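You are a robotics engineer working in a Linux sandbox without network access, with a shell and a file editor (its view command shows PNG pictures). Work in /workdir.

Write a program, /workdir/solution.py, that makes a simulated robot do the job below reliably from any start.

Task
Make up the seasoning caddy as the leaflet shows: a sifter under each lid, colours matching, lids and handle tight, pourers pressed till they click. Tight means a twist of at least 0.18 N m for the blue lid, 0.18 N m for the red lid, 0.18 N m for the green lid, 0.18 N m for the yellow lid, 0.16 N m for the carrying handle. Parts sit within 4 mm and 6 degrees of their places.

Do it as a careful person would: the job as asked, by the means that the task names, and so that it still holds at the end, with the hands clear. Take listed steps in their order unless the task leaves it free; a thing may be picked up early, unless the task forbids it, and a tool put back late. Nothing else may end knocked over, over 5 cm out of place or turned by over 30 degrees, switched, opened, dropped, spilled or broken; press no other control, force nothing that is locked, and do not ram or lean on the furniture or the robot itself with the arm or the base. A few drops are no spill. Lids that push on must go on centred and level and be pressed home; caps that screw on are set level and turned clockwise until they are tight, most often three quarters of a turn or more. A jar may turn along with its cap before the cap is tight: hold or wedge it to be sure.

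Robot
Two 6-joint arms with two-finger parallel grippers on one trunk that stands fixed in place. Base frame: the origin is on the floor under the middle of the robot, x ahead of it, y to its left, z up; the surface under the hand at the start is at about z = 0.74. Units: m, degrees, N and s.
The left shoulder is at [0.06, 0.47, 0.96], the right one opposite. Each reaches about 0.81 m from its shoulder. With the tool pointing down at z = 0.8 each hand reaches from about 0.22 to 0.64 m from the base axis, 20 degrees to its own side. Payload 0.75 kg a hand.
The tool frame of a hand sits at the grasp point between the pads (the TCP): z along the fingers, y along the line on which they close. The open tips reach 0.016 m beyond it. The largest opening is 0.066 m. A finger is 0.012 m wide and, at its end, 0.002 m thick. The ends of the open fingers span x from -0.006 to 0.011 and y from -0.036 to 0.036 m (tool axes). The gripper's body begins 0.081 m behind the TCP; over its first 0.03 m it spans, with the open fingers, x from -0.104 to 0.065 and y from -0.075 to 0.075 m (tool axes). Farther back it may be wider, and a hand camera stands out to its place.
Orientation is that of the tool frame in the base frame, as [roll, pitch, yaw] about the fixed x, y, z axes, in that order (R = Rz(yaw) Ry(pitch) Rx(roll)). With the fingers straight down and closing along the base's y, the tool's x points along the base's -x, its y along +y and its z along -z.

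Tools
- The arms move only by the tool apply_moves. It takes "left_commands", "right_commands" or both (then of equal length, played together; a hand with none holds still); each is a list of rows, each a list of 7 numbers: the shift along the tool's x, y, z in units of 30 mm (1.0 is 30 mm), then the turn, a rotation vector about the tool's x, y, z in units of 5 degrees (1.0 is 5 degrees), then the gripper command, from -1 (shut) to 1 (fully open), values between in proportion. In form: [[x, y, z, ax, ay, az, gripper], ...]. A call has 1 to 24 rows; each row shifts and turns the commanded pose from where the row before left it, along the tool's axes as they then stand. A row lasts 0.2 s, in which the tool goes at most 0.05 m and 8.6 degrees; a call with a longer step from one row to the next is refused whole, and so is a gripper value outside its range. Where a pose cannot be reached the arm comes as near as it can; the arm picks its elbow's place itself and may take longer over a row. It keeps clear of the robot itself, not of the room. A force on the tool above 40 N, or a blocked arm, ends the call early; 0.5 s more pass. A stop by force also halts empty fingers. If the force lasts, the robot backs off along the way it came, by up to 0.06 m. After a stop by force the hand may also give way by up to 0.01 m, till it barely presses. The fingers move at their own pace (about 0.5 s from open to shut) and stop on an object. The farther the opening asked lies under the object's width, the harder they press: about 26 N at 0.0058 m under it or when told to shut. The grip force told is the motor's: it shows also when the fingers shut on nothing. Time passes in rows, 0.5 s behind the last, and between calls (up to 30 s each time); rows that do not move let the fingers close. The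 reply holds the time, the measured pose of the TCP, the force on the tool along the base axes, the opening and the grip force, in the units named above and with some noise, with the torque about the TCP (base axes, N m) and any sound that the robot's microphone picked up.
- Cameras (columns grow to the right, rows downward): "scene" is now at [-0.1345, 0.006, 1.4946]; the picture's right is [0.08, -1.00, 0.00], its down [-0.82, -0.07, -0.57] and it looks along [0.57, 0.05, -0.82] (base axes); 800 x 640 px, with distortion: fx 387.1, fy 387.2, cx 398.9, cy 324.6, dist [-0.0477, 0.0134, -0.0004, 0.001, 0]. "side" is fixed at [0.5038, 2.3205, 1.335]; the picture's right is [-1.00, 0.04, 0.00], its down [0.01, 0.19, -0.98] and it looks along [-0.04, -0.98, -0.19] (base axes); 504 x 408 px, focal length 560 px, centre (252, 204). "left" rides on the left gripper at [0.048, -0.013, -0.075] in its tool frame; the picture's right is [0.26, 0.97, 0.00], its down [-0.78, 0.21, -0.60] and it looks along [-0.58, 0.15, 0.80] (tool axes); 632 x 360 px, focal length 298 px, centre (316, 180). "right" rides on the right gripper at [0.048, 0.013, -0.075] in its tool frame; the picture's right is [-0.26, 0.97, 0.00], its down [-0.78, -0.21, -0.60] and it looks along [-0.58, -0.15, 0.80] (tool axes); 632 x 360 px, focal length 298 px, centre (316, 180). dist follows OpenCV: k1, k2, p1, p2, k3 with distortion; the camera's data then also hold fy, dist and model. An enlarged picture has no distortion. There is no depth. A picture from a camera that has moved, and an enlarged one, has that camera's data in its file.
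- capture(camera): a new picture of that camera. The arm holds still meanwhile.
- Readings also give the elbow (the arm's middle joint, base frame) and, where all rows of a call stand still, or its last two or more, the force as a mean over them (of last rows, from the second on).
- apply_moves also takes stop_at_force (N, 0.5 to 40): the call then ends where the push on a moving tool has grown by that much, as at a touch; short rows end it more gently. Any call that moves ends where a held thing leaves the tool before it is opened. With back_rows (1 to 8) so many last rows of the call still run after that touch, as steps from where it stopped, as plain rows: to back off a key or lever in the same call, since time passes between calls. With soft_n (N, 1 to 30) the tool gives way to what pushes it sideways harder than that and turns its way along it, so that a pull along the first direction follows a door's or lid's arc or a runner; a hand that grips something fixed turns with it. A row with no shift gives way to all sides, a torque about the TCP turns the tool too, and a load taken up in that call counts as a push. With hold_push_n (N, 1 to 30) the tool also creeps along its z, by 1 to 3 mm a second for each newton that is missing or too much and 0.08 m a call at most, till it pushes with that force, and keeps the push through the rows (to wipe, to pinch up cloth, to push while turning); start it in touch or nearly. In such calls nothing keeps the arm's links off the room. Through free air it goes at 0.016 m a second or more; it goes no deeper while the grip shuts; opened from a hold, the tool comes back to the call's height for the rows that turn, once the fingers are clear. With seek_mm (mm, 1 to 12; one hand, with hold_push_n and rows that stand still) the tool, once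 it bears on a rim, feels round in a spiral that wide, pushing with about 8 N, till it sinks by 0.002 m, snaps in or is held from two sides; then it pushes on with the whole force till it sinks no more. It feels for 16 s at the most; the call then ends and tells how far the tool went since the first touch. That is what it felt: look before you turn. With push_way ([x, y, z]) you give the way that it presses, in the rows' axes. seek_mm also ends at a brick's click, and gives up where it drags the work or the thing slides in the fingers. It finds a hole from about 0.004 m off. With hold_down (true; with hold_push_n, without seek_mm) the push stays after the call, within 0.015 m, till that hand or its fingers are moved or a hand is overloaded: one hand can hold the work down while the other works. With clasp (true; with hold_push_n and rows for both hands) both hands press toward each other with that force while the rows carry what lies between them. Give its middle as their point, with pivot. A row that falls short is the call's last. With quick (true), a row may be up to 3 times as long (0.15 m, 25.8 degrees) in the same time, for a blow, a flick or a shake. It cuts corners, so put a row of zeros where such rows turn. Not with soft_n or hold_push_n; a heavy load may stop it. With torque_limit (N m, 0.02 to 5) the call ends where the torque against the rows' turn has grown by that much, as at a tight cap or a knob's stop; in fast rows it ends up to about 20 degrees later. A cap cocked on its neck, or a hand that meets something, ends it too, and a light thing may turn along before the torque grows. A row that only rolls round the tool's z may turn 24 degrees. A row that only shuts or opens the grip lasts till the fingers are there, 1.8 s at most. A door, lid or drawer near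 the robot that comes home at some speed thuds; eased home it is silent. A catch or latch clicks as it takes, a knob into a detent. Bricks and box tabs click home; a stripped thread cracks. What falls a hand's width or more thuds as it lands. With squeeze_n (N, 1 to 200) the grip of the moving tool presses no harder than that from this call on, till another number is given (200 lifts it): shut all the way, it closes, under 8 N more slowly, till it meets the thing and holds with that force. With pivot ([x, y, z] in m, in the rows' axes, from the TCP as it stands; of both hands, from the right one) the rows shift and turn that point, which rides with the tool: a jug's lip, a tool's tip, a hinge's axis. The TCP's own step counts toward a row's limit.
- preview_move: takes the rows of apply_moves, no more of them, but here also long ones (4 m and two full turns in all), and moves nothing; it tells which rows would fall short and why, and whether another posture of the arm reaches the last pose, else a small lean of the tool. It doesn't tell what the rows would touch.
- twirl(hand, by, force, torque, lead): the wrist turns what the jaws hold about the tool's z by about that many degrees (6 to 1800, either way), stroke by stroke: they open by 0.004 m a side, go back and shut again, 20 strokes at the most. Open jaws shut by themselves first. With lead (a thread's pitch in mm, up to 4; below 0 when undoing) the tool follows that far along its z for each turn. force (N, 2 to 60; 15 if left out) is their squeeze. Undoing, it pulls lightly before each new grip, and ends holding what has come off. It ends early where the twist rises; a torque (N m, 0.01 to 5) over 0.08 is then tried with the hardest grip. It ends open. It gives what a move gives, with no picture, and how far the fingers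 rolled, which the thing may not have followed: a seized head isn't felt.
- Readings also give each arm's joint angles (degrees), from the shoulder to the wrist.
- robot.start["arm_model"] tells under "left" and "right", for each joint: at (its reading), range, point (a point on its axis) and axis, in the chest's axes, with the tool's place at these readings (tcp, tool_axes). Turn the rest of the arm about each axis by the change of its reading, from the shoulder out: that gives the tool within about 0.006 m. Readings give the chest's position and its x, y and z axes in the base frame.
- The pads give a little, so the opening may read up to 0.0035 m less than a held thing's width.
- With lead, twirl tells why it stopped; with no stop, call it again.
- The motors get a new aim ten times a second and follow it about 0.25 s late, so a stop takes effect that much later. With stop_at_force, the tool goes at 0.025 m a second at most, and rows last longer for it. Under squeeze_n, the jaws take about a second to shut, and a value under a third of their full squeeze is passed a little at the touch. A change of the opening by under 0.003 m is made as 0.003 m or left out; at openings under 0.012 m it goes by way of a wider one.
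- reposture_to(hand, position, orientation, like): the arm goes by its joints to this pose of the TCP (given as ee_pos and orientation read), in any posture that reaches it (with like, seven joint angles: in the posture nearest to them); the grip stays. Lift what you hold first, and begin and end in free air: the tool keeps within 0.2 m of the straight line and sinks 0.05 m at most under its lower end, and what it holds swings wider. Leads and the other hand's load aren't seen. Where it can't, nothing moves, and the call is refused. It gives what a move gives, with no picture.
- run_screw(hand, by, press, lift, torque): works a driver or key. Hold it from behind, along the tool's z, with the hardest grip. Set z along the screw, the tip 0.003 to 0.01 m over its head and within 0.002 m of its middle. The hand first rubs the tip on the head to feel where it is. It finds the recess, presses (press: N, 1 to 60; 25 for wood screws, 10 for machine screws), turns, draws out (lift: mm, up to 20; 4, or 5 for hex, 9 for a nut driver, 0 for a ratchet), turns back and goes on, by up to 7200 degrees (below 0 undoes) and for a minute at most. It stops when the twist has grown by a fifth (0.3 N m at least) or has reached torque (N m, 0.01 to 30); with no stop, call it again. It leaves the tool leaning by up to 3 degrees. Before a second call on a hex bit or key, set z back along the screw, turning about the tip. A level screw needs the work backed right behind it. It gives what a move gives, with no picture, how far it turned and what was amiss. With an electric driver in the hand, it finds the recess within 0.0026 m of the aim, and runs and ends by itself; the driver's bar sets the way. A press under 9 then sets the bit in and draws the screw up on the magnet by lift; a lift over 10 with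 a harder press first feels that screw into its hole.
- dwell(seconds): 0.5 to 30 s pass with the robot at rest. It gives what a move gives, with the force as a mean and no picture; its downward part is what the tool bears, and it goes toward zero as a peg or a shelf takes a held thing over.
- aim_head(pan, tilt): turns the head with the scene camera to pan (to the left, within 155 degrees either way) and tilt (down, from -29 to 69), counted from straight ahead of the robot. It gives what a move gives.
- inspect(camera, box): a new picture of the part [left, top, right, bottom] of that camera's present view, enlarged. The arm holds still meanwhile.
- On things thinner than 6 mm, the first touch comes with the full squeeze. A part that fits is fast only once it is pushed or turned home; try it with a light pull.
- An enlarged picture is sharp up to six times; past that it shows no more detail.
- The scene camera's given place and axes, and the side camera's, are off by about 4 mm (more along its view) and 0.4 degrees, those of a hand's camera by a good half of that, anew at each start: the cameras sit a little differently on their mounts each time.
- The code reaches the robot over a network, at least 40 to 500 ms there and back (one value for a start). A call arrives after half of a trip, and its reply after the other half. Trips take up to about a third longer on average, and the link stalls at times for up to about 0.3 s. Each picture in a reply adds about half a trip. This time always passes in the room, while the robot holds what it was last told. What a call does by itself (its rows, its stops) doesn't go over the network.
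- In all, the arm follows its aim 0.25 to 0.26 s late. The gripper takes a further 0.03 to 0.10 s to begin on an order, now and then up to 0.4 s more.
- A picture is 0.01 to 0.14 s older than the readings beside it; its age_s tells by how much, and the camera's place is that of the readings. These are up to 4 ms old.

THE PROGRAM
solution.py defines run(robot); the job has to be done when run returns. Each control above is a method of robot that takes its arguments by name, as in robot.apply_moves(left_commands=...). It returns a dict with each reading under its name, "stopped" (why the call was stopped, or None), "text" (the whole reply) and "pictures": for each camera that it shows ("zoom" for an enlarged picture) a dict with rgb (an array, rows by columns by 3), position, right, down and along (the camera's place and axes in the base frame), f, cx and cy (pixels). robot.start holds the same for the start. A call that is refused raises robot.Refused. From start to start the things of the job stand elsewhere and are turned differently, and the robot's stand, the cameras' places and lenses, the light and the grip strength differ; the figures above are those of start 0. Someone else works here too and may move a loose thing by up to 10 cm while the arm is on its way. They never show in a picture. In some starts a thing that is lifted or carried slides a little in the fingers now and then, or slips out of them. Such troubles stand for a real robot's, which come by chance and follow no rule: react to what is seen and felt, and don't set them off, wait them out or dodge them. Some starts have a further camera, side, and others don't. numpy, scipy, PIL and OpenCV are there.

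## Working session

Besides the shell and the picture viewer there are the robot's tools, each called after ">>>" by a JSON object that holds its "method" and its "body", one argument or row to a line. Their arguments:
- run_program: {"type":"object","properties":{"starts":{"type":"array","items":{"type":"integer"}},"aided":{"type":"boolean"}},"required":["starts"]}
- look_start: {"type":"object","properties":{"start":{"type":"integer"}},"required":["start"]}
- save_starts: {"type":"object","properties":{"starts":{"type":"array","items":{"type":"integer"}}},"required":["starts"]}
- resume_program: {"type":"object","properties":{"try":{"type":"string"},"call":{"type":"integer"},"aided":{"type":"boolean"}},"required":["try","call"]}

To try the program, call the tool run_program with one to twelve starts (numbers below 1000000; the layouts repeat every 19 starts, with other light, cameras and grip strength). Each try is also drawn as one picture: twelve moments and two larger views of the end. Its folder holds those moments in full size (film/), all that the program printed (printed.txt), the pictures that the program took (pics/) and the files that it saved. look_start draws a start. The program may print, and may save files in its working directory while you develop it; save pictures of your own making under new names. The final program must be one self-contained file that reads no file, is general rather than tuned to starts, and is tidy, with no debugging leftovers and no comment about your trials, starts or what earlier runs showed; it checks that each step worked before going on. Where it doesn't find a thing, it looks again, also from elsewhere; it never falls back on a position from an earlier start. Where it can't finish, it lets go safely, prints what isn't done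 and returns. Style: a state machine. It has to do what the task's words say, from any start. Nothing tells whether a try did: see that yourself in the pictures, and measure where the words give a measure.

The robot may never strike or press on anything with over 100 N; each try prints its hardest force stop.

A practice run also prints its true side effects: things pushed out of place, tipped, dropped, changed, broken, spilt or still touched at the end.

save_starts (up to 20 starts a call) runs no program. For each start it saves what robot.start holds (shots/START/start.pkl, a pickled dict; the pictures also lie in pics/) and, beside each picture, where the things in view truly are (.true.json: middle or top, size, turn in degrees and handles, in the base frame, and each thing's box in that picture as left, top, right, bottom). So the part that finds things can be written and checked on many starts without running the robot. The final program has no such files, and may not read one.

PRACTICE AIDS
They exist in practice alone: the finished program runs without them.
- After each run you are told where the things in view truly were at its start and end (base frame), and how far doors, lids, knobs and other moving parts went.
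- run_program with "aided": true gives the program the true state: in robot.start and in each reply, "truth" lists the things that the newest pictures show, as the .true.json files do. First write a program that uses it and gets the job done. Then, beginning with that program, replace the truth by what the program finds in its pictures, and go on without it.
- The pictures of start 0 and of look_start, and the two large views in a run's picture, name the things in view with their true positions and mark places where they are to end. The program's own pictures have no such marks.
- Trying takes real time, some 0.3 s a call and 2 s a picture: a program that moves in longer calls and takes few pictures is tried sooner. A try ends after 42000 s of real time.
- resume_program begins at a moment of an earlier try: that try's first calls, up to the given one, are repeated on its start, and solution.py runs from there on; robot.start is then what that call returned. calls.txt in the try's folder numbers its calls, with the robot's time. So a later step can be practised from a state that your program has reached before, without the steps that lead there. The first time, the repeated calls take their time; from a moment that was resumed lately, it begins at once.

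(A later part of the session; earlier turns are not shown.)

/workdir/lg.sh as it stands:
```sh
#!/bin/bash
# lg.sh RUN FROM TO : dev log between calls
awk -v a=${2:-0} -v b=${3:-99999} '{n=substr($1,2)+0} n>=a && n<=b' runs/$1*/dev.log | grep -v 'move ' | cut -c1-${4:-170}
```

>>> {"method": "run_program", "body": {
  "starts": [61,44,45,51],
  "aided": true
}}

```text
start 61: the program ran to its end; ended at 2268 s after 1188 calls; force stops 0; side effects: none; picture: runs/046_start61/film.png
truly, at the start (base frame, m): bamboo caddy middle [0.447, 0.159, 0.761], turned -161.0 degrees; salt jar middle [0.47, 0.352, 0.779], turned -64.0 degrees; sifter middle [0.398, -0.101, 0.749], turned -90.0 degrees; chilli jar middle [0.398, 0.525, 0.779], turned -90.0 degrees; sifter middle [0.398, -0.167, 0.749], turned -90.0 degrees; pepper jar middle [0.413, 0.453, 0.779], turned -60.0 degrees; sifter middle [0.327, -0.303, 0.745], turned -53.0 degrees; cumin jar middle [0.324, 0.475, 0.775], turned -115.0 degrees; sifter middle [0.398, -0.299, 0.749], turned -90.0 degrees; soy cruet middle [0.562, 0.449, 0.796], turned 101.0 degrees; vinegar cruet middle [0.666, 0.524, 0.792], turned 48.0 degrees; toothpick holder middle [0.553, 0.372, 0.774], turned -30.0 degrees; blue lid middle [0.488, -0.115, 0.755], turned -90.0 degrees; red lid middle [0.595, -0.196, 0.755], turned 49.0 degrees; green lid middle [0.488, -0.285, 0.755], turned -90.0 degrees; yellow lid middle [0.468, -0.212, 0.755], turned 28.0 degrees
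truly, at the end (base frame, m): bamboo caddy middle [0.389, 0.075, 0.761], turned -7.0 degrees; salt jar middle [0.278, 0.052, 0.787], turned -4.0 degrees; chilli jar middle [0.349, 0.043, 0.787], turned 107.0 degrees; pepper jar middle [0.421, 0.033, 0.787], turned 1.0 degrees; cumin jar middle [0.492, 0.024, 0.787], turned -71.0 degrees; sifter middle [0.42, 0.033, 0.821], turned 22.0 degrees; soy cruet middle [0.287, 0.125, 0.804], turned 30.0 degrees; vinegar cruet middle [0.502, 0.098, 0.804], turned 8.0 degrees; toothpick holder middle [0.443, 0.108, 0.782], turned -60.0 degrees; blue lid middle [0.278, 0.052, 0.818], turned 8.0 degrees; red lid middle [0.349, 0.043, 0.818], turned -82.0 degrees; green lid middle [0.421, 0.033, 0.818], turned 51.0 degrees; yellow lid middle [0.492, 0.024, 0.818], turned -153.0 degrees; black pourer middle [0.287, 0.125, 0.867], turned 105.0 degrees; orange pourer middle [0.502, 0.098, 0.867], turned -100.0 degrees; carrying handle middle [0.381, 0.106, 0.841], turned -20.0 degrees
blue jar: done
red jar: done
green jar: done
yellow jar: done
sifter on the blue jar: done
sifter on the red jar: done
sifter on the green jar: done
sifter on the yellow jar: the right hand cannot reach its seat
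sifter on the yellow jar: done
blue lid: done
red lid: done
green lid: done
yellow lid: done
black cruet: done
orange cruet: done
black pourer: done
orange pourer: done
holder: done
handle: done
The caddy is made up.

start 44: the program ran to its end; ended at 2198 s after 1193 calls; force stops 6, the hardest at 43 N; side effects: none; picture: runs/046_start44/film.png
truly, at the start (base frame, m): bamboo caddy middle [0.492, 0.094, 0.761], turned 162.0 degrees; salt jar middle [0.513, 0.316, 0.779], turned 66.0 degrees; sifter middle [0.379, -0.238, 0.745], turned -170.0 degrees; chilli jar middle [0.425, 0.489, 0.779], turned -117.0 degrees; sifter middle [0.473, -0.258, 0.749], turned 56.0 degrees; pepper jar middle [0.448, 0.39, 0.779], turned -90.0 degrees; sifter middle [0.443, -0.323, 0.749], turned -108.0 degrees; cumin jar middle [0.533, 0.449, 0.779], turned -15.0 degrees; sifter middle [0.615, -0.271, 0.749], turned -148.0 degrees; soy cruet middle [0.606, 0.367, 0.796], turned 56.0 degrees; vinegar cruet middle [0.602, 0.465, 0.796], turned 67.0 degrees; toothpick holder middle [0.608, 0.299, 0.774], turned 58.0 degrees; blue lid middle [0.538, -0.165, 0.755], turned -90.0 degrees; red lid middle [0.45, -0.188, 0.755], turned 22.0 degrees; green lid middle [0.538, -0.335, 0.755], turned -90.0 degrees; yellow lid middle [0.538, -0.25, 0.755], turned -90.0 degrees
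truly, at the end (base frame, m): bamboo caddy middle [0.431, 0.079, 0.761], turned -1.0 degrees; salt jar middle [0.323, 0.044, 0.787], turned 147.0 degrees; chilli jar middle [0.396, 0.043, 0.787], turned -25.0 degrees; sifter middle [0.323, 0.044, 0.821], turned -108.0 degrees; pepper jar middle [0.467, 0.039, 0.787], turned -158.0 degrees; sifter middle [0.467, 0.039, 0.821], turned -50.0 degrees; cumin jar middle [0.539, 0.038, 0.787], turned 146.0 degrees; sifter middle [0.395, 0.042, 0.821], turned 45.0 degrees; soy cruet middle [0.325, 0.118, 0.804], turned 18.0 degrees; vinegar cruet middle [0.539, 0.116, 0.804], turned 30.0 degrees; toothpick holder middle [0.608, 0.299, 0.774], turned 58.0 degrees; blue lid middle [0.323, 0.044, 0.818], turned 11.0 degrees; red lid middle [0.396, 0.043, 0.818], turned -170.0 degrees; green lid middle [0.467, 0.039, 0.818], turned -111.0 degrees; yellow lid middle [0.539, 0.038, 0.818], turned 145.0 degrees; black pourer middle [0.325, 0.118, 0.867], turned 36.0 degrees
blue jar: the left hand was stopped: stopped in row 2 (left hand): the held thing left the tool; the commanded pose is now the measured one
blue jar: done
red jar: done
green jar: done
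yellow jar: done
sifter on the blue jar: done
sifter on the red jar: done
sifter on the green jar: done
sifter on the yellow jar: done
blue lid: done
red lid: done
green lid: done
yellow lid: done
black cruet: done
orange cruet: done
black pourer: it does not go into its seat
black pourer: done
orange pourer: the left hand was stopped: stopped in row 1 (left hand): the force on the tool passed its limit at 40 N (the readings are from after the stop); the commanded pose is now the measured one
orange pourer: the left hand was stopped: stopped in row 1 (left hand): the force on the tool passed its limit at 40 N (the readings are from after the stop); the commanded pose is now the measured one
orange pourer: the left hand was stopped: stopped in row 1 (left hand): the force on the tool passed its limit at 40 N (the readings are from after the stop); the commanded pose is now the measured one
orange pourer: the left hand was stopped: stopped in row 1 (left hand): the force on the tool passed its limit at 43 N (the readings are from after the stop); the commanded pose is now the measured one
orange pourer: the left hand was stopped: stopped in row 1 (left hand): the force on the tool passed its limit at 41 N (the readings are from after the stop); the commanded pose is now the measured one
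orange pourer: the left hand was stopped: stopped in row 1 (left hand): the force on the tool passed its limit at 42 N (the readings are from after the stop); the commanded pose is now the measured one
Not done: orange pourer, holder, handle

start 45: the program ran to its end; ended at 1978 s after 1074 calls; force stops 0; side effects: none; picture: runs/046_start45/film.png
truly, at the start (base frame, m): bamboo caddy middle [0.496, 0.026, 0.761], turned 75.0 degrees; salt jar middle [0.535, 0.276, 0.779], turned -168.0 degrees; sifter middle [0.343, -0.161, 0.745], turned -121.0 degrees; chilli jar middle [0.448, 0.425, 0.779], turned -90.0 degrees; sifter middle [0.422, -0.295, 0.749], turned 136.0 degrees; pepper jar middle [0.457, 0.335, 0.779], turned 171.0 degrees; sifter middle [0.645, -0.308, 0.749], turned -98.0 degrees; cumin jar middle [0.538, 0.425, 0.779], turned -90.0 degrees; sifter middle [0.481, -0.249, 0.749], turned -89.0 degrees; soy cruet middle [0.628, 0.34, 0.796], turned -90.0 degrees; vinegar cruet middle [0.608, 0.418, 0.796], turned -142.0 degrees; toothpick holder middle [0.604, 0.274, 0.774], turned -71.0 degrees; blue lid middle [0.538, -0.215, 0.755], turned -90.0 degrees; red lid middle [0.623, -0.385, 0.755], turned -90.0 degrees; green lid middle [0.525, -0.401, 0.755], turned 106.0 degrees; yellow lid middle [0.56, -0.284, 0.755], turned 12.0 degrees
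truly, at the end (base frame, m): bamboo caddy middle [0.432, 0.079, 0.761], turned -4.0 degrees; salt jar middle [0.322, 0.05, 0.787], turned -69.0 degrees; chilli jar middle [0.393, 0.044, 0.787], turned -75.0 degrees; pepper jar middle [0.465, 0.039, 0.787], turned -55.0 degrees; cumin jar middle [0.538, 0.034, 0.787], turned 71.0 degrees; soy cruet middle [0.328, 0.125, 0.804], turned -140.0 degrees; vinegar cruet middle [0.543, 0.108, 0.804], turned -172.0 degrees; toothpick holder middle [0.484, 0.114, 0.782], turned -91.0 degrees; blue lid middle [0.322, 0.05, 0.818], turned 23.0 degrees; red lid middle [0.393, 0.044, 0.818], turned 50.0 degrees; green lid middle [0.465, 0.039, 0.818], turned -119.0 degrees; yellow lid middle [0.538, 0.034, 0.818], turned -117.0 degrees; black pourer middle [0.328, 0.125, 0.867], turned -141.0 degrees; orange pourer middle [0.543, 0.108, 0.867], turned 132.0 degrees; carrying handle middle [0.422, 0.11, 0.841], turned -159.0 degrees
blue jar: done
red jar: done
green jar: the left camera does not see it where it was
green jar: done
yellow jar: done
sifter on the blue jar: done
sifter on the red jar: done
sifter on the green jar: done
sifter on the yellow jar: done
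blue lid: done
red lid: done
green lid: done
yellow lid: done
black cruet: done
orange cruet: done
black pourer: done
orange pourer: done
holder: done
handle: done
The caddy is made up.

start 51: the program ran to its end; ended at 1906 s after 1155 calls; force stops 0; side effects: none; picture: runs/046_start51/film.png
truly, at the start (base frame, m): bamboo caddy middle [0.448, -0.03, 0.761], turned 41.0 degrees; salt jar middle [0.488, 0.205, 0.779], turned -90.0 degrees; sifter middle [0.377, -0.275, 0.749], turned -86.0 degrees; chilli jar middle [0.442, 0.393, 0.779], turned -164.0 degrees; sifter middle [0.414, -0.369, 0.749], turned -72.0 degrees; pepper jar middle [0.413, 0.29, 0.779], turned 165.0 degrees; sifter middle [0.555, -0.37, 0.749], turned -98.0 degrees; cumin jar middle [0.324, 0.278, 0.775], turned -134.0 degrees; sifter middle [0.419, -0.447, 0.749], turned 88.0 degrees; soy cruet middle [0.578, 0.29, 0.796], turned -90.0 degrees; vinegar cruet middle [0.578, 0.375, 0.796], turned -90.0 degrees; toothpick holder middle [0.506, 0.337, 0.774], turned 1.0 degrees; blue lid middle [0.488, -0.265, 0.755], turned -84.0 degrees; red lid middle [0.574, -0.455, 0.755], turned 42.0 degrees; green lid middle [0.48, -0.452, 0.755], turned -86.0 degrees; yellow lid middle [0.49, -0.343, 0.755], turned 91.0 degrees
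truly, at the end (base frame, m): bamboo caddy middle [0.394, 0.053, 0.761], turned -4.0 degrees; salt jar middle [0.285, 0.024, 0.787], turned -26.0 degrees; chilli jar middle [0.355, 0.019, 0.787], turned -147.0 degrees; pepper jar middle [0.426, 0.012, 0.787], turned -87.0 degrees; cumin jar middle [0.501, 0.006, 0.787], turned 38.0 degrees; soy cruet middle [0.291, 0.097, 0.804], turned -130.0 degrees; vinegar cruet middle [0.505, 0.083, 0.804], turned -119.0 degrees; toothpick holder middle [0.447, 0.088, 0.782], turned -19.0 degrees; blue lid middle [0.285, 0.024, 0.818], turned 70.0 degrees; red lid middle [0.355, 0.019, 0.818], turned -139.0 degrees; green lid middle [0.426, 0.012, 0.818], turned 122.0 degrees; yellow lid middle [0.501, 0.006, 0.818], turned -15.0 degrees; black pourer middle [0.291, 0.097, 0.867], turned 136.0 degrees; orange pourer middle [0.505, 0.083, 0.867], turned -139.0 degrees; carrying handle middle [0.384, 0.084, 0.841], turned -51.0 degrees
blue jar: done
red jar: done
green jar: done
yellow jar: done
sifter on the blue jar: done
sifter on the red jar: done
sifter on the green jar: done
sifter on the yellow jar: done
blue lid: done
red lid: done
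green lid: done
yellow lid: done
black cruet: done
orange cruet: done
black pourer: it does not go into its seat
black pourer: done
orange pourer: done
holder: done
handle: done
The caddy is made up.
```

```bash
cd /workdir; ./lg.sh 046_start44 860 1200 190 | grep -v "ease Fz" | cut -c1-175
```

```text
[861 1701s]   caddy scene True [ 0.01  0.01 -0.05] [433.56  83.46  -1.35]
[861 1701s] checkpoint fetch orange cruet
[863 1712s]   refind orange cruet [ 0.04  1.18 -0.03] turn 0 plain 0.80 TRUE-est [-0.4 -4.5 -0.1] tilt 0/0
[869 1720s] checkpoint place orange cruet
[871 1724s]   load orange cruet shift [-0.57  0.21  3.93] axis [ 0.83 -0.85 -0.28] clar 0.70 w 42.3 ang 20 TRUE-est [-0.8 -6.  -0.4] tilt 1/1 True
[871 1724s]        REL cruet l 2.9 -0.4
[873 1726s]   load orange cruet shift [-0.    0.26  0.55] axis [-0.09 -0.28  0.04] clar 0.71 w 42.3 ang 20 TRUE-est [-0.4 -5.9 -0.7] tilt 1/1 True
[873 1726s]        REL cruet l 3.2 -0.1
[881 1733s]   load orange cruet shift [ 3.34 -0.06 -1.79] axis [-2.76  0.01  1.03] clar 0.71 w 42.3 ang 20 TRUE-est [-1.  -5.8 -0.1] tilt 2/2 True
[884 1736s]   load orange cruet shift [0.25 0.07 0.37] axis [-0.36 -0.02  0.15] clar 0.69 w 42.3 ang 20 TRUE-est [-0.6 -6.1  0. ] tilt 1/1 True
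[884 1736s]        REL cruet l 3.1 -0.4
[886 1737s]   load orange cruet shift [0.07 0.04 0.36] axis [-0.14  0.02  0.06] clar 0.68 w 42.3 ang 20 TRUE-est [-0.9 -5.6  0.3] tilt 1/0 True
[886 1737s]        REL cruet l 2.6 -0.1
[891 1742s]   load orange cruet shift [ 3.42  0.05 -1.84] axis [-3.04 -0.04  1.36] clar 0.67 w 42.3 ang 20 TRUE-est [-1.2 -5.7  0.6] tilt 4/3 True
[895 1747s]   seated orange cruet l20 [-1.55  2.28 -3.06] [ 0.31 -0.61] plain 0.76 TRUE-est [-2.1 -4.6  3.1] tilt 0/1
[900 1756s]   caddy scene True [-0.19  0.11  0.09] [433.37  83.57  -1.27]
[900 1756s] checkpoint fetch black pourer
[902 1767s]   refind black pourer [ 0.43 -0.5   0.14] turn 5 plain 0.78 
[907 1777s] checkpoint place black pourer
[910 1785s]   load black pourer shift [-2.77  0.41  8.01] axis [-0.76  0.3   1.69] clar 0.82 w 24.3 ang 65  False
[910 1785s]       stack moved [0. 0.]
[912 1787s]   load black pourer shift [-0.1   0.15 -0.14] axis [ 0.46 -0.28 -1.06] clar 0.86 w 24.3 ang 65  True
[912 1787s]       stack moved [0. 0.]
[914 1788s]   load black pourer shift [ 0.01 -0.12 -0.11] axis [ 0.23  0.02 -0.51] clar 0.85 w 24.3 ang 65  True
[914 1788s]       stack moved [0. 0.]
[919 1793s]   load black pourer shift [-0.09  0.05  0.17] axis [-0.05 -0.07  0.1 ] clar 0.84 w 24.3 ang 65  True
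[922 1796s]   load black pourer shift [-0.1   0.01  0.18] axis [-0.01  0.05  0.02] clar 0.83 w 24.3 ang 65  True
[922 1796s]       stack moved [0. 0.]
[924 1798s]   load black pourer shift [-0.    0.06 -0.05] axis [ 0.06 -0.13 -0.14] clar 0.86 w 24.3 ang 65  True
[924 1798s]       stack moved [0. 0.]
[929 1803s]   load black pourer shift [ 0.08 -0.01 -0.23] axis [ 0.03 -0.14 -0.06] clar 0.84 w 24.3 ang 65  True
[932 1805s]   load black pourer shift [-0.06  0.03  0.13] axis [-0.02  0.03  0.04] clar 0.84 w 24.3 ang 65  True
[932 1805s]       stack moved [0. 0.]
[934 1807s]   load black pourer shift [-0.05  0.03  0.08] axis [ 0.01 -0.03 -0.01] clar 0.85 w 24.3 ang 65  True
[934 1807s]       stack moved [0. 0.]
[939 1812s]   load black pourer shift [ 0.07 -0.04 -0.11] axis [-0.05 -0.03  0.12] clar 0.84 w 24.3 ang 65  True
[942 1815s]   load black pourer shift [-0.05  0.05  0.09] axis [-0.03 -0.02  0.06] clar 0.84 w 24.3 ang 65  True
[942 1815s]       stack moved [0. 0.]
[944 1816s]   load black pourer shift [ 0.02 -0.08 -0.11] axis [ 0.12  0.06 -0.26] clar 0.84 w 24.3 ang 65  True
[944 1816s]       stack moved [0. 0.]
[949 1821s]   load black pourer shift [ 0.11 -0.01 -0.19] axis [-0.   -0.08  0.01] clar 0.85 w 24.3 ang 65  True
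[952 1824s]   load black pourer shift [-0.1   0.01  0.09] axis [ 0.12 -0.01 -0.25] clar 0.82 w 24.3 ang 65  True
[952 1824s]       stack moved [0. 0.]
[954 1826s]   load black pourer shift [ 0.11 -0.02 -0.26] axis [ 0.1 -0.1 -0.2] clar 0.84 w 24.3 ang 65  True
[954 1826s]       stack moved [0. 0.]
[960 1831s]   load black pourer shift [ 0.06 -0.02 -0.06] axis [-0.07 -0.02  0.14] clar 0.82 w 24.3 ang 65  True
[963 1834s]   load black pourer shift [-0.02  0.04 -0.05] axis [ 0.08 -0.04 -0.17] clar 0.82 w 24.3 ang 65  True
[963 1834s]       stack moved [0. 0.]
[965 1836s]   load black pourer shift [-0.16  0.02  0.33] axis [-0.02  0.06  0.05] clar 0.84 w 24.3 ang 65  True
[965 1836s]       stack moved [0. 0.]
[970 1841s]   load black pourer shift [ 0.11 -0.01 -0.14] axis [-0.1  -0.04  0.2 ] clar 0.82 w 24.3 ang 65  True
[971 1842s] TROUBLE place black pourer it does not go into its seat
[971 1842s] checkpoint recover black pourer
[984 1864s]   caddy scene True [ 0.03 -0.04  0.  ] [433.4   83.53  -1.26]
[984 1864s] checkpoint fetch black pourer
[986 1878s]   refind black pourer [ 0.31 -0.08  0.54] turn 5 plain 0.98 
[992 1890s] checkpoint place black pourer
[995 1900s]   load black pourer shift [-0.11 -0.09 -1.04] axis [-0.51  0.02  2.04] clar 0.83 w 24.3 ang 75  True
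[995 1900s]       stack moved [0. 0.]
[997 1902s]   load black pourer shift [-0.15  0.06  0.22] axis [-0.24 -0.05  1.11] clar 0.82 w 24.3 ang 75  True
[997 1902s]       stack moved [0. 0.]
[1001 1906s]   load black pourer shift [-0.05  0.1   0.08] axis [-0.15 -0.32  0.76] clar 0.74 w 24.3 ang 75  True
[1005 1911s]   seated black pourer l75 [ 1.32 -1.54 -0.52] [0.44 0.49] plain 0.66 
[1005 1911s] checkpoint press black pourer
[1008 1918s]   seated black pourer l0 [-0.62  0.15  0.4 ] [ 0.3  -0.22] plain 0.85 
[1018 1928s] TEXT ['heard: snap']
[1022 1932s]   seated black pourer l0 [-0.9   0.38 -0.74] [ 0.14 -0.09] plain 0.81 
[1027 1940s]   caddy scene True [-0.31 -0.23 -0.06] [433.42  83.54  -1.27]
[1027 1940s] checkpoint fetch orange pourer
[1029 1950s]   refind orange pourer [-0.45 -0.32 -0.08] turn 0 plain 0.82 
[1034 1959s] checkpoint place orange pourer
[1036 1963s]   load orange pourer shift [-0.2  -0.04  0.48] axis [ 0.21 -0.27 -0.12] clar 0.63 w 24.6 ang 30  True
[1036 1963s]       stack moved [0. 0.]
[1038 1965s]   load orange pourer shift [-0.22  0.07  0.43] axis [ 0.09 -0.06 -0.05] clar 0.63 w 24.6 ang 30  True
[1038 1965s]       stack moved [0. 0.]
[1042 1969s]   load orange pourer shift [ 0.12 -0.18 -0.33] axis [ 0.05  0.28 -0.03] clar 0.63 w 24.6 ang 30  True
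[1046 1974s]   seated orange pourer l30 [-0.52 -0.16 -0.2 ] [-0.35  0.25] plain 0.77 
[1046 1974s] checkpoint press orange pourer
[1048 1977s]   seated orange pourer l10 [-0.19  0.38  0.14] [ 0.42 -0.29] plain 0.77 
[1057 1987s] TEXT ['heard: snap', 'stopped in row 1 (left hand): the force on the tool passed its limit at 40 N (the readings are from after the stop); the commanded pose is n
[1057 1987s] TROUBLE press orange pourer the left hand was stopped: stopped in row 1 (left hand): the force on the tool passed its limit at 40 N (the readings are from after t
[1057 1987s] checkpoint recover orange pourer
[1067 2002s]   caddy scene True [-0.01 -0.   -0.01] [433.41  83.54  -1.28]
[1070 2011s]   seated orange pourer l30 [ 0.07 -0.25 -1.16] [-0.51  0.03] plain 0.79 
[1070 2011s] checkpoint press orange pourer
[1072 2016s]   seated orange pourer l10 [ 0.66  0.91 -1.1 ] [ 0.27 -0.42] plain 0.77 
[1081 2026s] TEXT ['stopped in row 1 (left hand): the force on the tool passed its limit at 40 N (the readings are from after the stop); the commanded pose is now the measured
[1081 2026s] TROUBLE press orange pourer the left hand was stopped: stopped in row 1 (left hand): the force on the tool passed its limit at 40 N (the readings are from after t
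[1081 2026s] checkpoint recover orange pourer
[1091 2040s]   caddy scene True [-0.01  0.02  0.01] [433.4   83.56  -1.27]
[1094 2049s]   seated orange pourer l30 [ 0.18  0.11 -1.27] [-0.22  0.21] plain 0.79 
[1094 2049s] checkpoint press orange pourer
[1096 2052s]   seated orange pourer l10 [-0.37 -0.12 -0.94] [0.47 0.  ] plain 0.78 
[1105 2062s] TEXT ['stopped in row 1 (left hand): the force on the tool passed its limit at 40 N (the readings are from after the stop); the commanded pose is now the measured
[1105 2062s] TROUBLE press orange pourer the left hand was stopped: stopped in row 1 (left hand): the force on the tool passed its limit at 40 N (the readings are from after t
[1105 2062s] checkpoint recover orange pourer
[1115 2076s]   caddy scene True [-0.02  0.    0.01] [433.38  83.56  -1.27]
[1118 2085s]   seated orange pourer l30 [ 0.37 -0.47 -1.55] [-0.4  -0.48] plain 0.74 
[1118 2085s] checkpoint press orange pourer
[1121 2094s]   seated orange pourer l20 [ 0.47  2.25 -0.35] [-0.11 -0.32] plain 0.76 
[1134 2108s] TEXT ['stopped in row 1 (left hand): the force on the tool passed its limit at 43 N (the readings are from after the stop); the commanded pose is now the measured
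[1134 2108s] TROUBLE press orange pourer the left hand was stopped: stopped in row 1 (left hand): the force on the tool passed its limit at 43 N (the readings are from after t
[1134 2108s] checkpoint recover orange pourer
[1144 2122s]   caddy scene True [0.01 0.01 0.01] [433.39  83.57  -1.26]
[1147 2131s]   seated orange pourer l30 [-0.32  0.05 -1.47] [-0.21 -0.51] plain 0.76 
[1147 2131s] checkpoint press orange pourer
[1149 2133s]   seated orange pourer l20 [-0.37 -0.5  -0.64] [0.28 0.05] plain 0.75 
[1160 2144s] TEXT ['stopped in row 1 (left hand): the force on the tool passed its limit at 41 N (the readings are from after the stop); the commanded pose is now the measured
[1160 2144s] TROUBLE press orange pourer the left hand was stopped: stopped in row 1 (left hand): the force on the tool passed its limit at 41 N (the readings are from after t
[1160 2144s] checkpoint recover orange pourer
[1170 2159s]   caddy scene True [-0.01  0.    0.  ] [433.38  83.57  -1.25]
[1173 2168s]   seated orange pourer l45 [ 0.71  0.28 -1.76] [-0.18  0.5 ] plain 0.67 
[1173 2168s] checkpoint press orange pourer
[1175 2172s]   seated orange pourer l10 [-0.82  0.21 -0.84] [ 0.44 -0.21] plain 0.77 
[1185 2184s] TEXT ['stopped in row 1 (left hand): the force on the tool passed its limit at 42 N (the readings are from after the stop); the commanded pose is now the measured
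[1185 2184s] TROUBLE press orange pourer the left hand was stopped: stopped in row 1 (left hand): the force on the tool passed its limit at 42 N (the readings are from after t
[1185 2184s] checkpoint recover orange pourer
```

```bash
cd /workdir && wc -l src/* && cat src/80_job*
```

```text
    25 src/00_head.py
    93 src/10_geom.py
   242 src/20_arm.py
   242 src/30_view.py
   139 src/40_caddy.py
   241 src/45_parts.py
   305 src/50_hand.py
   140 src/55_world.py
   341 src/60_plan.py
   142 src/70_eye.py
   482 src/80_job.py
  2392 total


# ---------------------------------------------------------------- the job

PITCH = {"lid": 0.003, "handle": 0.00125}
# In N m: the twist that counts as tight, and what at least is allowed for the friction in the wrist.
TIGHT, LEAST_IDLE_TWIST = 0.18, 0.15
# Downward pushes in N: to seat a part, to keep a jar from turning along, and to make a pourer click.
SEATING_PUSH = 4.0
SCREW_PUSHES = (9.0, 13.0)
PRESS_PUSHES = (0, 6, 12, 16, 20, 24, 27, 30, 32)
# Where a part is tried again when it has met the rim of its seat.
RETRY_OFFSETS = [np.zeros(3), np.zeros(3), *(0.0013 * heading(np.array([0, 180, 90, 270]) * DEG))]
ATTEMPTS = 6


class Job:
    """The state machine. Each state is a method that does its work and returns the next state."""

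    def __init__(self, robot):
        self.robot = robot
        self.hands = [Hand(robot, side) for side in SIDES]
        self.eye = Eye(robot)
        self.world = None
        self.steps = list(ASSEMBLY)
        self.source = self.stance = self.seen_near = None
        self.slides = 0
        self.failures = Counter()

    def run(self, state):
        while state:
            try:
                state = state()
            except (Trouble, self.robot.Refused) as trouble:
                print(f"{self.doing()}: {trouble}")
                self.failures[len(self.steps)] += 1
                state = self.recover

    def doing(self):
        return step_name(*self.steps[0]) if self.steps else "clearing the hands"

    # -- moves that mind the room

    def other(self, hand):
        return self.hands[hand is self.hands[0]]

    def carrier(self):
        return next(hand for hand in self.hands if hand.held)

    def upper_first(self):
        return sorted(self.hands, key=lambda hand: -hand.pose()[0][2])

    def travel(self, hand, q, opening=None):
        """Takes a hand over everything to these joint readings."""
        hand.opening = opening or hand.opening
        other = self.other(hand)
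        route = None if q is None else plan_route(hand, Relief(self.world), hand.q, q, max(hand.opening, hand.width),
                                                  other.points(other.q, other.width))
        if route is None:
            raise Trouble(f"no free way for the {hand.name} hand")
        hand.run([q for a, b in itertools.pairwise(route) for q in joint_steps(a, b)])

    def hover(self, stance, point, height):
        """Takes the open hand at least this high over a stance, and returns its view of a point there."""
        self.travel(stance.hand, viewpoint(Relief(self.world), stance, point, height), OPEN)
        return stance.hand.look()

    def descend(self, stance, p, R, height):
        """Takes a hand to this height over a pose near a stance, and straight down to that pose."""
        hand = stance.hand
        q = hand.solve(p, R, stance.q)
        self.travel(hand, q if q is None else raised(hand, q, p[2] + height), None if hand.held else stance.opening)
        hand.move(p + 0.02 * UP, R)
        hand.settle(p, R)

    def reach(self, stance, part):
        """Takes the open hand down round a part that lies a little off where a stance expects it."""
        self.descend(stance, grasp_point(part, stance.grasp, stance.R), stance.R, clearance(part, stance))

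    def park(self, *hands):
        for hand in hands or self.upper_first():
            if not hand.parked():
                self.travel(hand, hand.rest)
                hand.restart(hand.rest)

    # -- looks at the caddy

    def see_caddy(self, hand, view):
        """Brings the caddy's pose up to date from a hand's view. Returns whether it has stayed where it was."""
        last, other = self.world.caddy, self.other(hand)
        covering = ([hand.carried()] if hand.held else []) + ([] if other.parked() else [other])
        if not follow_caddy(self.world, view, covering):
            raise Trouble(f"the {hand.name} camera does not make out the caddy")
        return norm(self.world.caddy.p - last.p) + 0.15 * abs(wrap(self.world.caddy.yaw - last.yaw)) < 0.008

    def see_work(self, hand):
        """Looks at the part in a hand and at its seat. Returns whether both have stayed where they were."""
        view = hand.look()
        steady = [hand.see_load(view), self.see_caddy(hand, view)]
        follow_stack(self.world, view.without([hand.carried()]), self.steps[0][1])
        return all(steady)

    def see_seated(self, stance):
        """Hovers over a stance, and returns the part of the present step as the camera sees it on its seat; or None."""
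        part, site = self.steps[0]
        top, seat = self.world.on_caddy(part.kind, site), SEATS[part.kind]
        view = self.hover(stance, top.mark, clearance(top, stance))
        if not self.see_caddy(stance.hand, view):
            raise Trouble("the caddy has moved")
        view = view.without(self.world.before(top, view.p))
        fits = [fit_part([view], self.world.seat(part, site, height), np.diag([0.0015, 0.0015, 0.003]),
                         np.diag([1, 1, 0]) * DEG, (0.004, 0.003, 0.002, 0.001, 0.001))[0]
                for height in np.arange(seat.home, seat.rest + 0.007, 0.003)]
        found = max(fits, key=lambda fit: fit.plainness(view) - 5 * abs(fit.p[2] - top.p[2]))
        return found if found.plainness(view) > PLAIN else None

    def sight_top(self, stance):
        """Hovers over a stance, and returns the part of the present step upright where the camera sees it."""
        top = self.see_seated(stance)
        if top is None:
            raise Trouble("it is not seen on its seat")
        self.world.fit(top.righted(), self.steps[0][1])
        return top.righted()

    def to_go(self, part):
        """How far the part of the present step stands above its home."""
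        return part.p[2] - self.world.caddy.site(self.steps[0][1], SEATS[part.kind].home)[2]

    # -- states: getting ready

    def set_up(self):
        """Takes stock of the table, and calibrates each hand on the caddy."""
        for hand in self.hands:
            hand.restart(hand.rest)
        world = self.eye.first_survey()
        self.eye.survey(world, SIDES)
        for hand in self.hands:
            hand.calibrate(world.caddy)
        self.world = world
        return self.survey

    def survey(self):
        self.park()
        if not self.steps:
            return self.finish
        part, site = self.steps[0]
        self.eye.survey(self.world, SIDES if self.world.missing else [USUAL_SIDE[part.kind]])
        return self.slide

    def slide(self):
        """Draws the caddy to where both hands can work on it."""
        part, site = self.steps[0]
        path = plan_slide(self.world) if self.slides < 8 else None
        hand, pinch, count = plan_pinch(self.world, self.hands, path) if path else (None, None, 0)
        if hand is None:
            return self.check if (part.kind, site) in self.world.fitted else self.fetch
        self.slides += 1
        wall = pinch[0]
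        p, R = pinch_pose(path[0], *pinch)
        stance = Stance(0, hand, None, p, R, hand.solve(p, R), wall.width + 0.016)
        if not self.see_caddy(hand, self.hover(stance, p, 0.04)):
            raise Trouble("the caddy has moved")
        self.descend(stance, *pinch_pose(self.world.caddy, *pinch), 0.04)
        hand.close_on(wall.width)
        hand.run(hand.path([pinch_pose(caddy, *pinch) for caddy in path[1:count]]), free=False)
        hand.release(stance.opening)
        self.world.caddy = path[count - 1]
        hand.rise(0.04)
        return self.survey

    # -- states: bringing a part

    def candidates(self):
        """The loose parts that would do for the present step."""
        wanted = self.steps[0][0]
        return [part for part in self.world.loose if (part.kind, part.colour) == (wanted.kind, wanted.colour)]

    def target(self):
        part, site = self.steps[0]
        return self.world.seat(part, site, SEATS[part.kind].rest)

    def search(self):
        """Looks over the table with the hands' cameras for a part that the scene camera does not show."""
        for hand in self.hands:
            for spot, q in plan_lookouts(self.world, hand):
                self.travel(hand, q, OPEN)
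                find_missing(self.world, hand.look(), [self.steps[0][0]], spot, 0.16)
                if self.candidates():
                    self.park()
                    return self.fetch
            self.park()
        raise Trouble("it is nowhere to be seen")

    def fetch(self):
        """Picks the part up so that the same hand can seat it."""
        if not self.candidates():
            return self.search
        plans = [(plan_transfer(self.hands, Relief(self.world, [part]), part, self.target()), part)
                 for part in self.candidates()]
        plans = [(*plan, part) for plan, part in plans if plan]
        if not plans:
            return self.relay
        _, stance, _, part = min(plans, key=lambda plan: plan[0])
        return self.place if self.pick(part, stance) else self.fetch

    def relay(self):
        """Moves the part to a spot from which a hand can seat it."""
        for part in self.candidates():
            plan = plan_relay(self.world, self.hands, Relief(self.world, [part]), part, self.target())
            if plan:
                _, pick, drop, spot = plan
                if not self.pick(part, pick):
                    return self.fetch
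                self.set_down(drop, spot)
                return self.survey
        raise Trouble("no hand can bring it")

    def pick(self, part, stance):
        """Takes a part up. False if, seen from near by, it lies so differently that it needs a new plan."""
        hand = stance.hand
        self.park(self.other(hand))
        view = self.hover(stance, part.mark, clearance(part, stance))
        self.world.loose.remove(part)
        found = refind(self.world, view, part, 0.009)
        if found is None:
            raise Trouble(f"the {hand.name} camera does not see it where it was")
        if angle_between(part.axis, found.axis) > 8 * DEG and part is not self.seen_near:
            self.world.loose.append(found)
            self.seen_near = found
            return False
        stance = stance._replace(R=between(part.axis, found.axis) @ stance.R)
        self.reach(stance, found)
        p = grasp_point(found, stance.grasp, stance.R)
        if hand.pose()[0][2] > p[2] + 0.002:
            # A fingertip stands on a tray's rim, and comes off it as the fingers draw in.
            hand.grip(width_at(part, stance.grasp.height) + 0.002)
            hand.settle(p, stance.R)
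        hand.take(found, stance.grasp)
        self.source = found
        hand.rise(0.04)
        hand.check_load()
        return True

    def set_down(self, stance, part):
        """Sets what a hand holds down in the pose of this part, and lets go."""
        hand = stance.hand
        self.descend(stance, *hand.placing(part.p, stance.R, part.axis), 0.035)
        hand.release(stance.opening)
        self.world.loose.append(part)
        hand.rise(clearance(part, stance))

    def put_away(self, hand):
        """Sets what a hand holds down on a bare spot near by, or else where it came from."""
        relief = Relief(self.world)
        spots = itertools.islice(free_spots(self.world, relief, hand.held, (hand.pose()[0] + self.source.p) / 2), 40)
        options = [(stance, spot) for spot in [*spots, self.source] for stance in stances(hand, relief, spot, hand.grasp, 0.035)[:1]]
        if not options:
            raise Trouble(f"the {hand.name} hand finds no place for the {hand.held}")
        self.set_down(*min(options, key=lambda option: option[0].cost))

    def place(self):
        """Sets the held part into its seat and lets go. Where it meets the rim, it is lifted and tried again."""
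        hand, (part, site) = self.carrier(), self.steps[0]
        for offset in RETRY_OFFSETS:
            stance = self.line_up(hand)
            if self.insert(hand, stance.R, offset):
                break
        else:
            raise Trouble("it does not go into its seat")
        seated = hand.carried()
        hand.release(stance.opening)
        self.world.fit(part.posed(at_height(seated.mark, self.target().p[2])), site)
        hand.rise(clearance(seated, stance))
        self.stance = stance
        return self.check

    def over_seat(self, hand, near, height, offset=0):
        """The tool pose nearest to the axes `near` that holds the part upright at this height in or over its seat."""
        return hand.placing(self.world.seat(*self.steps[0], height).p + offset, near)

    def line_up(self, hand):
        """Holds the part just over its seat, and returns the stance in which to lower it."""
        entry = SEATS[hand.held.kind].entry
        for _ in range(5):
            options = stances(hand, Relief(self.world), self.target(), hand.grasp, 0.035)
            if not options:
                raise Trouble(f"the {hand.name} hand cannot reach its seat")
            stance = min(options, key=lambda stance: stance.cost + 0.2 * norm(stance.q - hand.q))
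            self.travel(hand, hand.solve(*self.over_seat(hand, stance.R, entry + 0.016), stance.q))
            if self.see_work(hand):
                hand.move(*self.over_seat(hand, stance.R, entry + 0.008))
                if self.see_work(hand):
                    return stance
        raise Trouble("things keep moving")

    def insert(self, hand, near, offset):
        """Lowers the held part into its seat. If it does not go in, lifts it again and returns False."""
        seat = SEATS[hand.held.kind]

        def pose(height):
            return self.over_seat(hand, near, height, offset)

        def is_down():
            part = hand.carried()
            return part.p[2] < self.target().p[2] + 0.4 * (seat.entry - seat.rest) and part.axis[2] > np.cos(8 * DEG)

        hand.settle(*pose(seat.entry + 0.004))
        above = pose(seat.entry + 0.014)
        hand.move(*pose(seat.rest - 0.002), step=0.005, free=False)
        if not is_down():
            hand.move(*pose(seat.rest - 0.002), force=-SEATING_PUSH * UP, free=False)
            hand.ease()
        hand.see_load(hand.look())
        if is_down():
            return True
        hand.move(*above, free=False)
        return False

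    def check(self):
        """Looks whether the part sits in its seat, if need be from several sides."""
        part, site = self.steps[0]
        found = None
        for stance in itertools.islice(self.viewing_stances(), 3):
            self.park(self.other(stance.hand))
            found, target = self.see_seated(stance) or found, self.target()
            if found and norm((found.p - target.p)[:2]) < 0.003 and found.p[2] < target.p[2] + 0.003 \
                    and found.axis[2] > np.cos(5 * DEG):
                self.world.fit(part.posed(at_height(found.p, min(found.p[2], target.p[2]))), site)
                self.world.align(site, found.mark)
                return {"lid": self.screw, "handle": self.screw, "pourer": self.press}.get(part.kind, self.step_done)
        del self.world.fitted[part.kind, site]
        self.world.loose += [found] if found else []
        raise Trouble("it does not sit in its seat")

    def viewing_stances(self):
        """The stance in which the part was set in, if the hand is still there; then others, each unlike those before."""
        part, site = self.steps[0]
        used = [self.stance] if self.stance and not self.stance.hand.parked() else []
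        yield from used
        for stance in plan_pick(self.hands, self.at_site(), self.world.on_caddy(part.kind, site), GRIPS[part.kind]):
            if not any(alike(stance.R, other.R) for other in used):
                used.append(stance)
                yield stance

    # -- states: fastening a part

    def at_site(self):
        """The relief without the parts at the present step's site."""
        return Relief(self.world, [key for key in self.world.fitted if key[1] == self.steps[0][1]])

    def screw(self):
        """Runs a lid or the handle down its thread. The handle comes tight so, as the caddy holds against it."""
        part, site = self.steps[0]
        run = plan_stroke(self.hands, self.at_site(), self.world.on_caddy(part.kind, site))
        if run is None:
            raise Trouble("no hand can turn it")
        self.park(self.other(run[0].hand))
        cap = self.sight_top(run[0])
        for push in SCREW_PUSHES:
            tight = self.turn(run, cap, push, feel=part.kind == "handle")
            cap = self.sight_top(run[0])
            if part.kind == "lid" and self.to_go(cap) < 0.002:
                break
            if tight and self.to_go(cap) < 0.0025:
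                return self.step_done
        if part.kind == "handle":
            raise Trouble("it does not come tight")
        return self.tighten

    def tighten(self):
        """One hand holds a jar while the other twists its lid tight."""
        site = self.steps[0][1]
        jar, lid = self.world.on_caddy("jar", site), self.world.on_caddy("lid", site)
        plan = plan_tightening(self.hands, self.at_site(), jar, lid)
        if plan is None:
            raise Trouble("the hands cannot both reach it")
        _, hold, run = plan
        holder, turner = hold.hand, run[0].hand
        self.park(turner)
        self.reach(hold, jar.posed(at_height(self.sight_top(hold).p, jar.p[2])))
        holder.close_on(width_at(jar, hold.grasp.height))
        holding = holder.q
        tight = self.turn(run, self.sight_top(run[0]), SEATING_PUSH, feel=True)
        self.park(turner)
        holder.run([holding], free=False)
        holder.release(hold.opening)
        holder.rise(clearance(lid, hold))
        if not tight or self.to_go(self.sight_top(hold)) > 0.0025:
            raise Trouble("it does not come tight")
        return self.step_done

    def turn(self, run, cap, push, feel):
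        """Turns a cap home, stroke by stroke, and takes the hand off. With feel, returns whether it came tight."""
        hand = run[0].hand
        self.reach(run[0], cap)
        hand.run(hand.path([(grasp_point(cap, stance.grasp, stance.R), stance.R) for stance in run[1:5]]))
        limit = max(hand.twist(), LEAST_IDLE_TWIST) + TIGHT if feel else None
        sinking, over = PITCH[cap.kind] * swept(run) / (2 * np.pi), 0
        for _ in np.arange(0, max(self.to_go(cap), 0) + (0.0015 if feel else 0.0005), sinking):
            over += hand.stroke(run, cap, push, limit)
            cap = cap.shifted(-np.clip(self.to_go(cap), 0, sinking) * UP)
            if over >= 2:
                break
        self.world.fit(cap, self.steps[0][1])
        hand.rise(clearance(cap, run[0]))
        return over >= 2

    def press(self):
        """Presses a pourer by its collar, with a fingertip on each side of its spout, till it clicks."""
        part, site = self.steps[0]
        options = plan_pick(self.hands, self.at_site(), self.world.on_caddy(part.kind, site), PRESS)
        if not options:
            raise Trouble("no hand can press it")
        stance = options[0]
        hand, R = stance.hand, stance.R
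        self.park(self.other(hand))
        pourer = self.sight_top(stance)
        # Leaning fingers bear with a corner of their tips.
        p = grasp_point(pourer, stance.grasp, R) - 0.004 * min(stance.grasp.angle / (15 * DEG), 1) * R[:, 0]
        self.descend(stance._replace(opening=0.014), p + 0.004 * UP, R, 0.035)
        for push in PRESS_PUSHES:
            hand.run([hand.solve(p, R, stance.q)], force=-push * UP, free=False)
            clicked = "snap" in hand.reply["text"]
            if clicked:
                break
        hand.move(p + 0.01 * UP, R, free=False)
        hand.rise(0.025)
        if not clicked:
            raise Trouble("it does not click")
        self.sight_top(stance)
        return self.step_done

    def step_done(self):
        print(f"{self.doing()}: done")
        self.steps.pop(0)
        for hand in self.hands:
            hand.mishaps.clear()
        return self.survey

    # -- states: trouble, and the end

    def recover(self):
        """Takes the hands off the work after a failure, and puts back what they hold."""
        failures = self.failures[len(self.steps)]
        if failures > ATTEMPTS + 2:
            return self.give_up
        for hand in self.upper_first() if self.world else []:
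            if hand.held and not hand.has_load():
                if norm((hand.carried().p - self.target().p)[:2]) < 0.02:
                    # It may have dropped into its seat, which is checked next.
                    self.world.fit(self.target(), self.steps[0][1])
                hand.held = None
            if not hand.parked():
                hand.mishaps.append(hand.pose()[1])
                hand.withdraw()
            if hand.held:
                self.put_away(hand)
            self.park(hand)
            hand.restart(hand.rest)
        if failures >= ATTEMPTS:
            return self.give_up
        return self.survey if self.world else self.set_up

    def give_up(self):
        """Lowers whatever a hand still holds onto what lies under it, lets go, and tells what is left."""
        for hand in self.hands:
            with contextlib.suppress(Trouble, self.robot.Refused):
                if hand.held:
                    points = hand.points(hand.q, hand.width)
                    hand.move(hand.pose()[0] - np.min(points[:, 2] - Relief(self.world).under(points, 0.002)) * UP, step=0.012)
                    hand.held = None
                if not hand.parked():
                    hand.withdraw()
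        print("Not done:", ", ".join(step_name(*step) for step in self.steps) or "clearing the hands")

    def finish(self):
        print("The caddy is made up.")


def run(robot):
    job = Job(robot)
    job.run(job.set_up)
```

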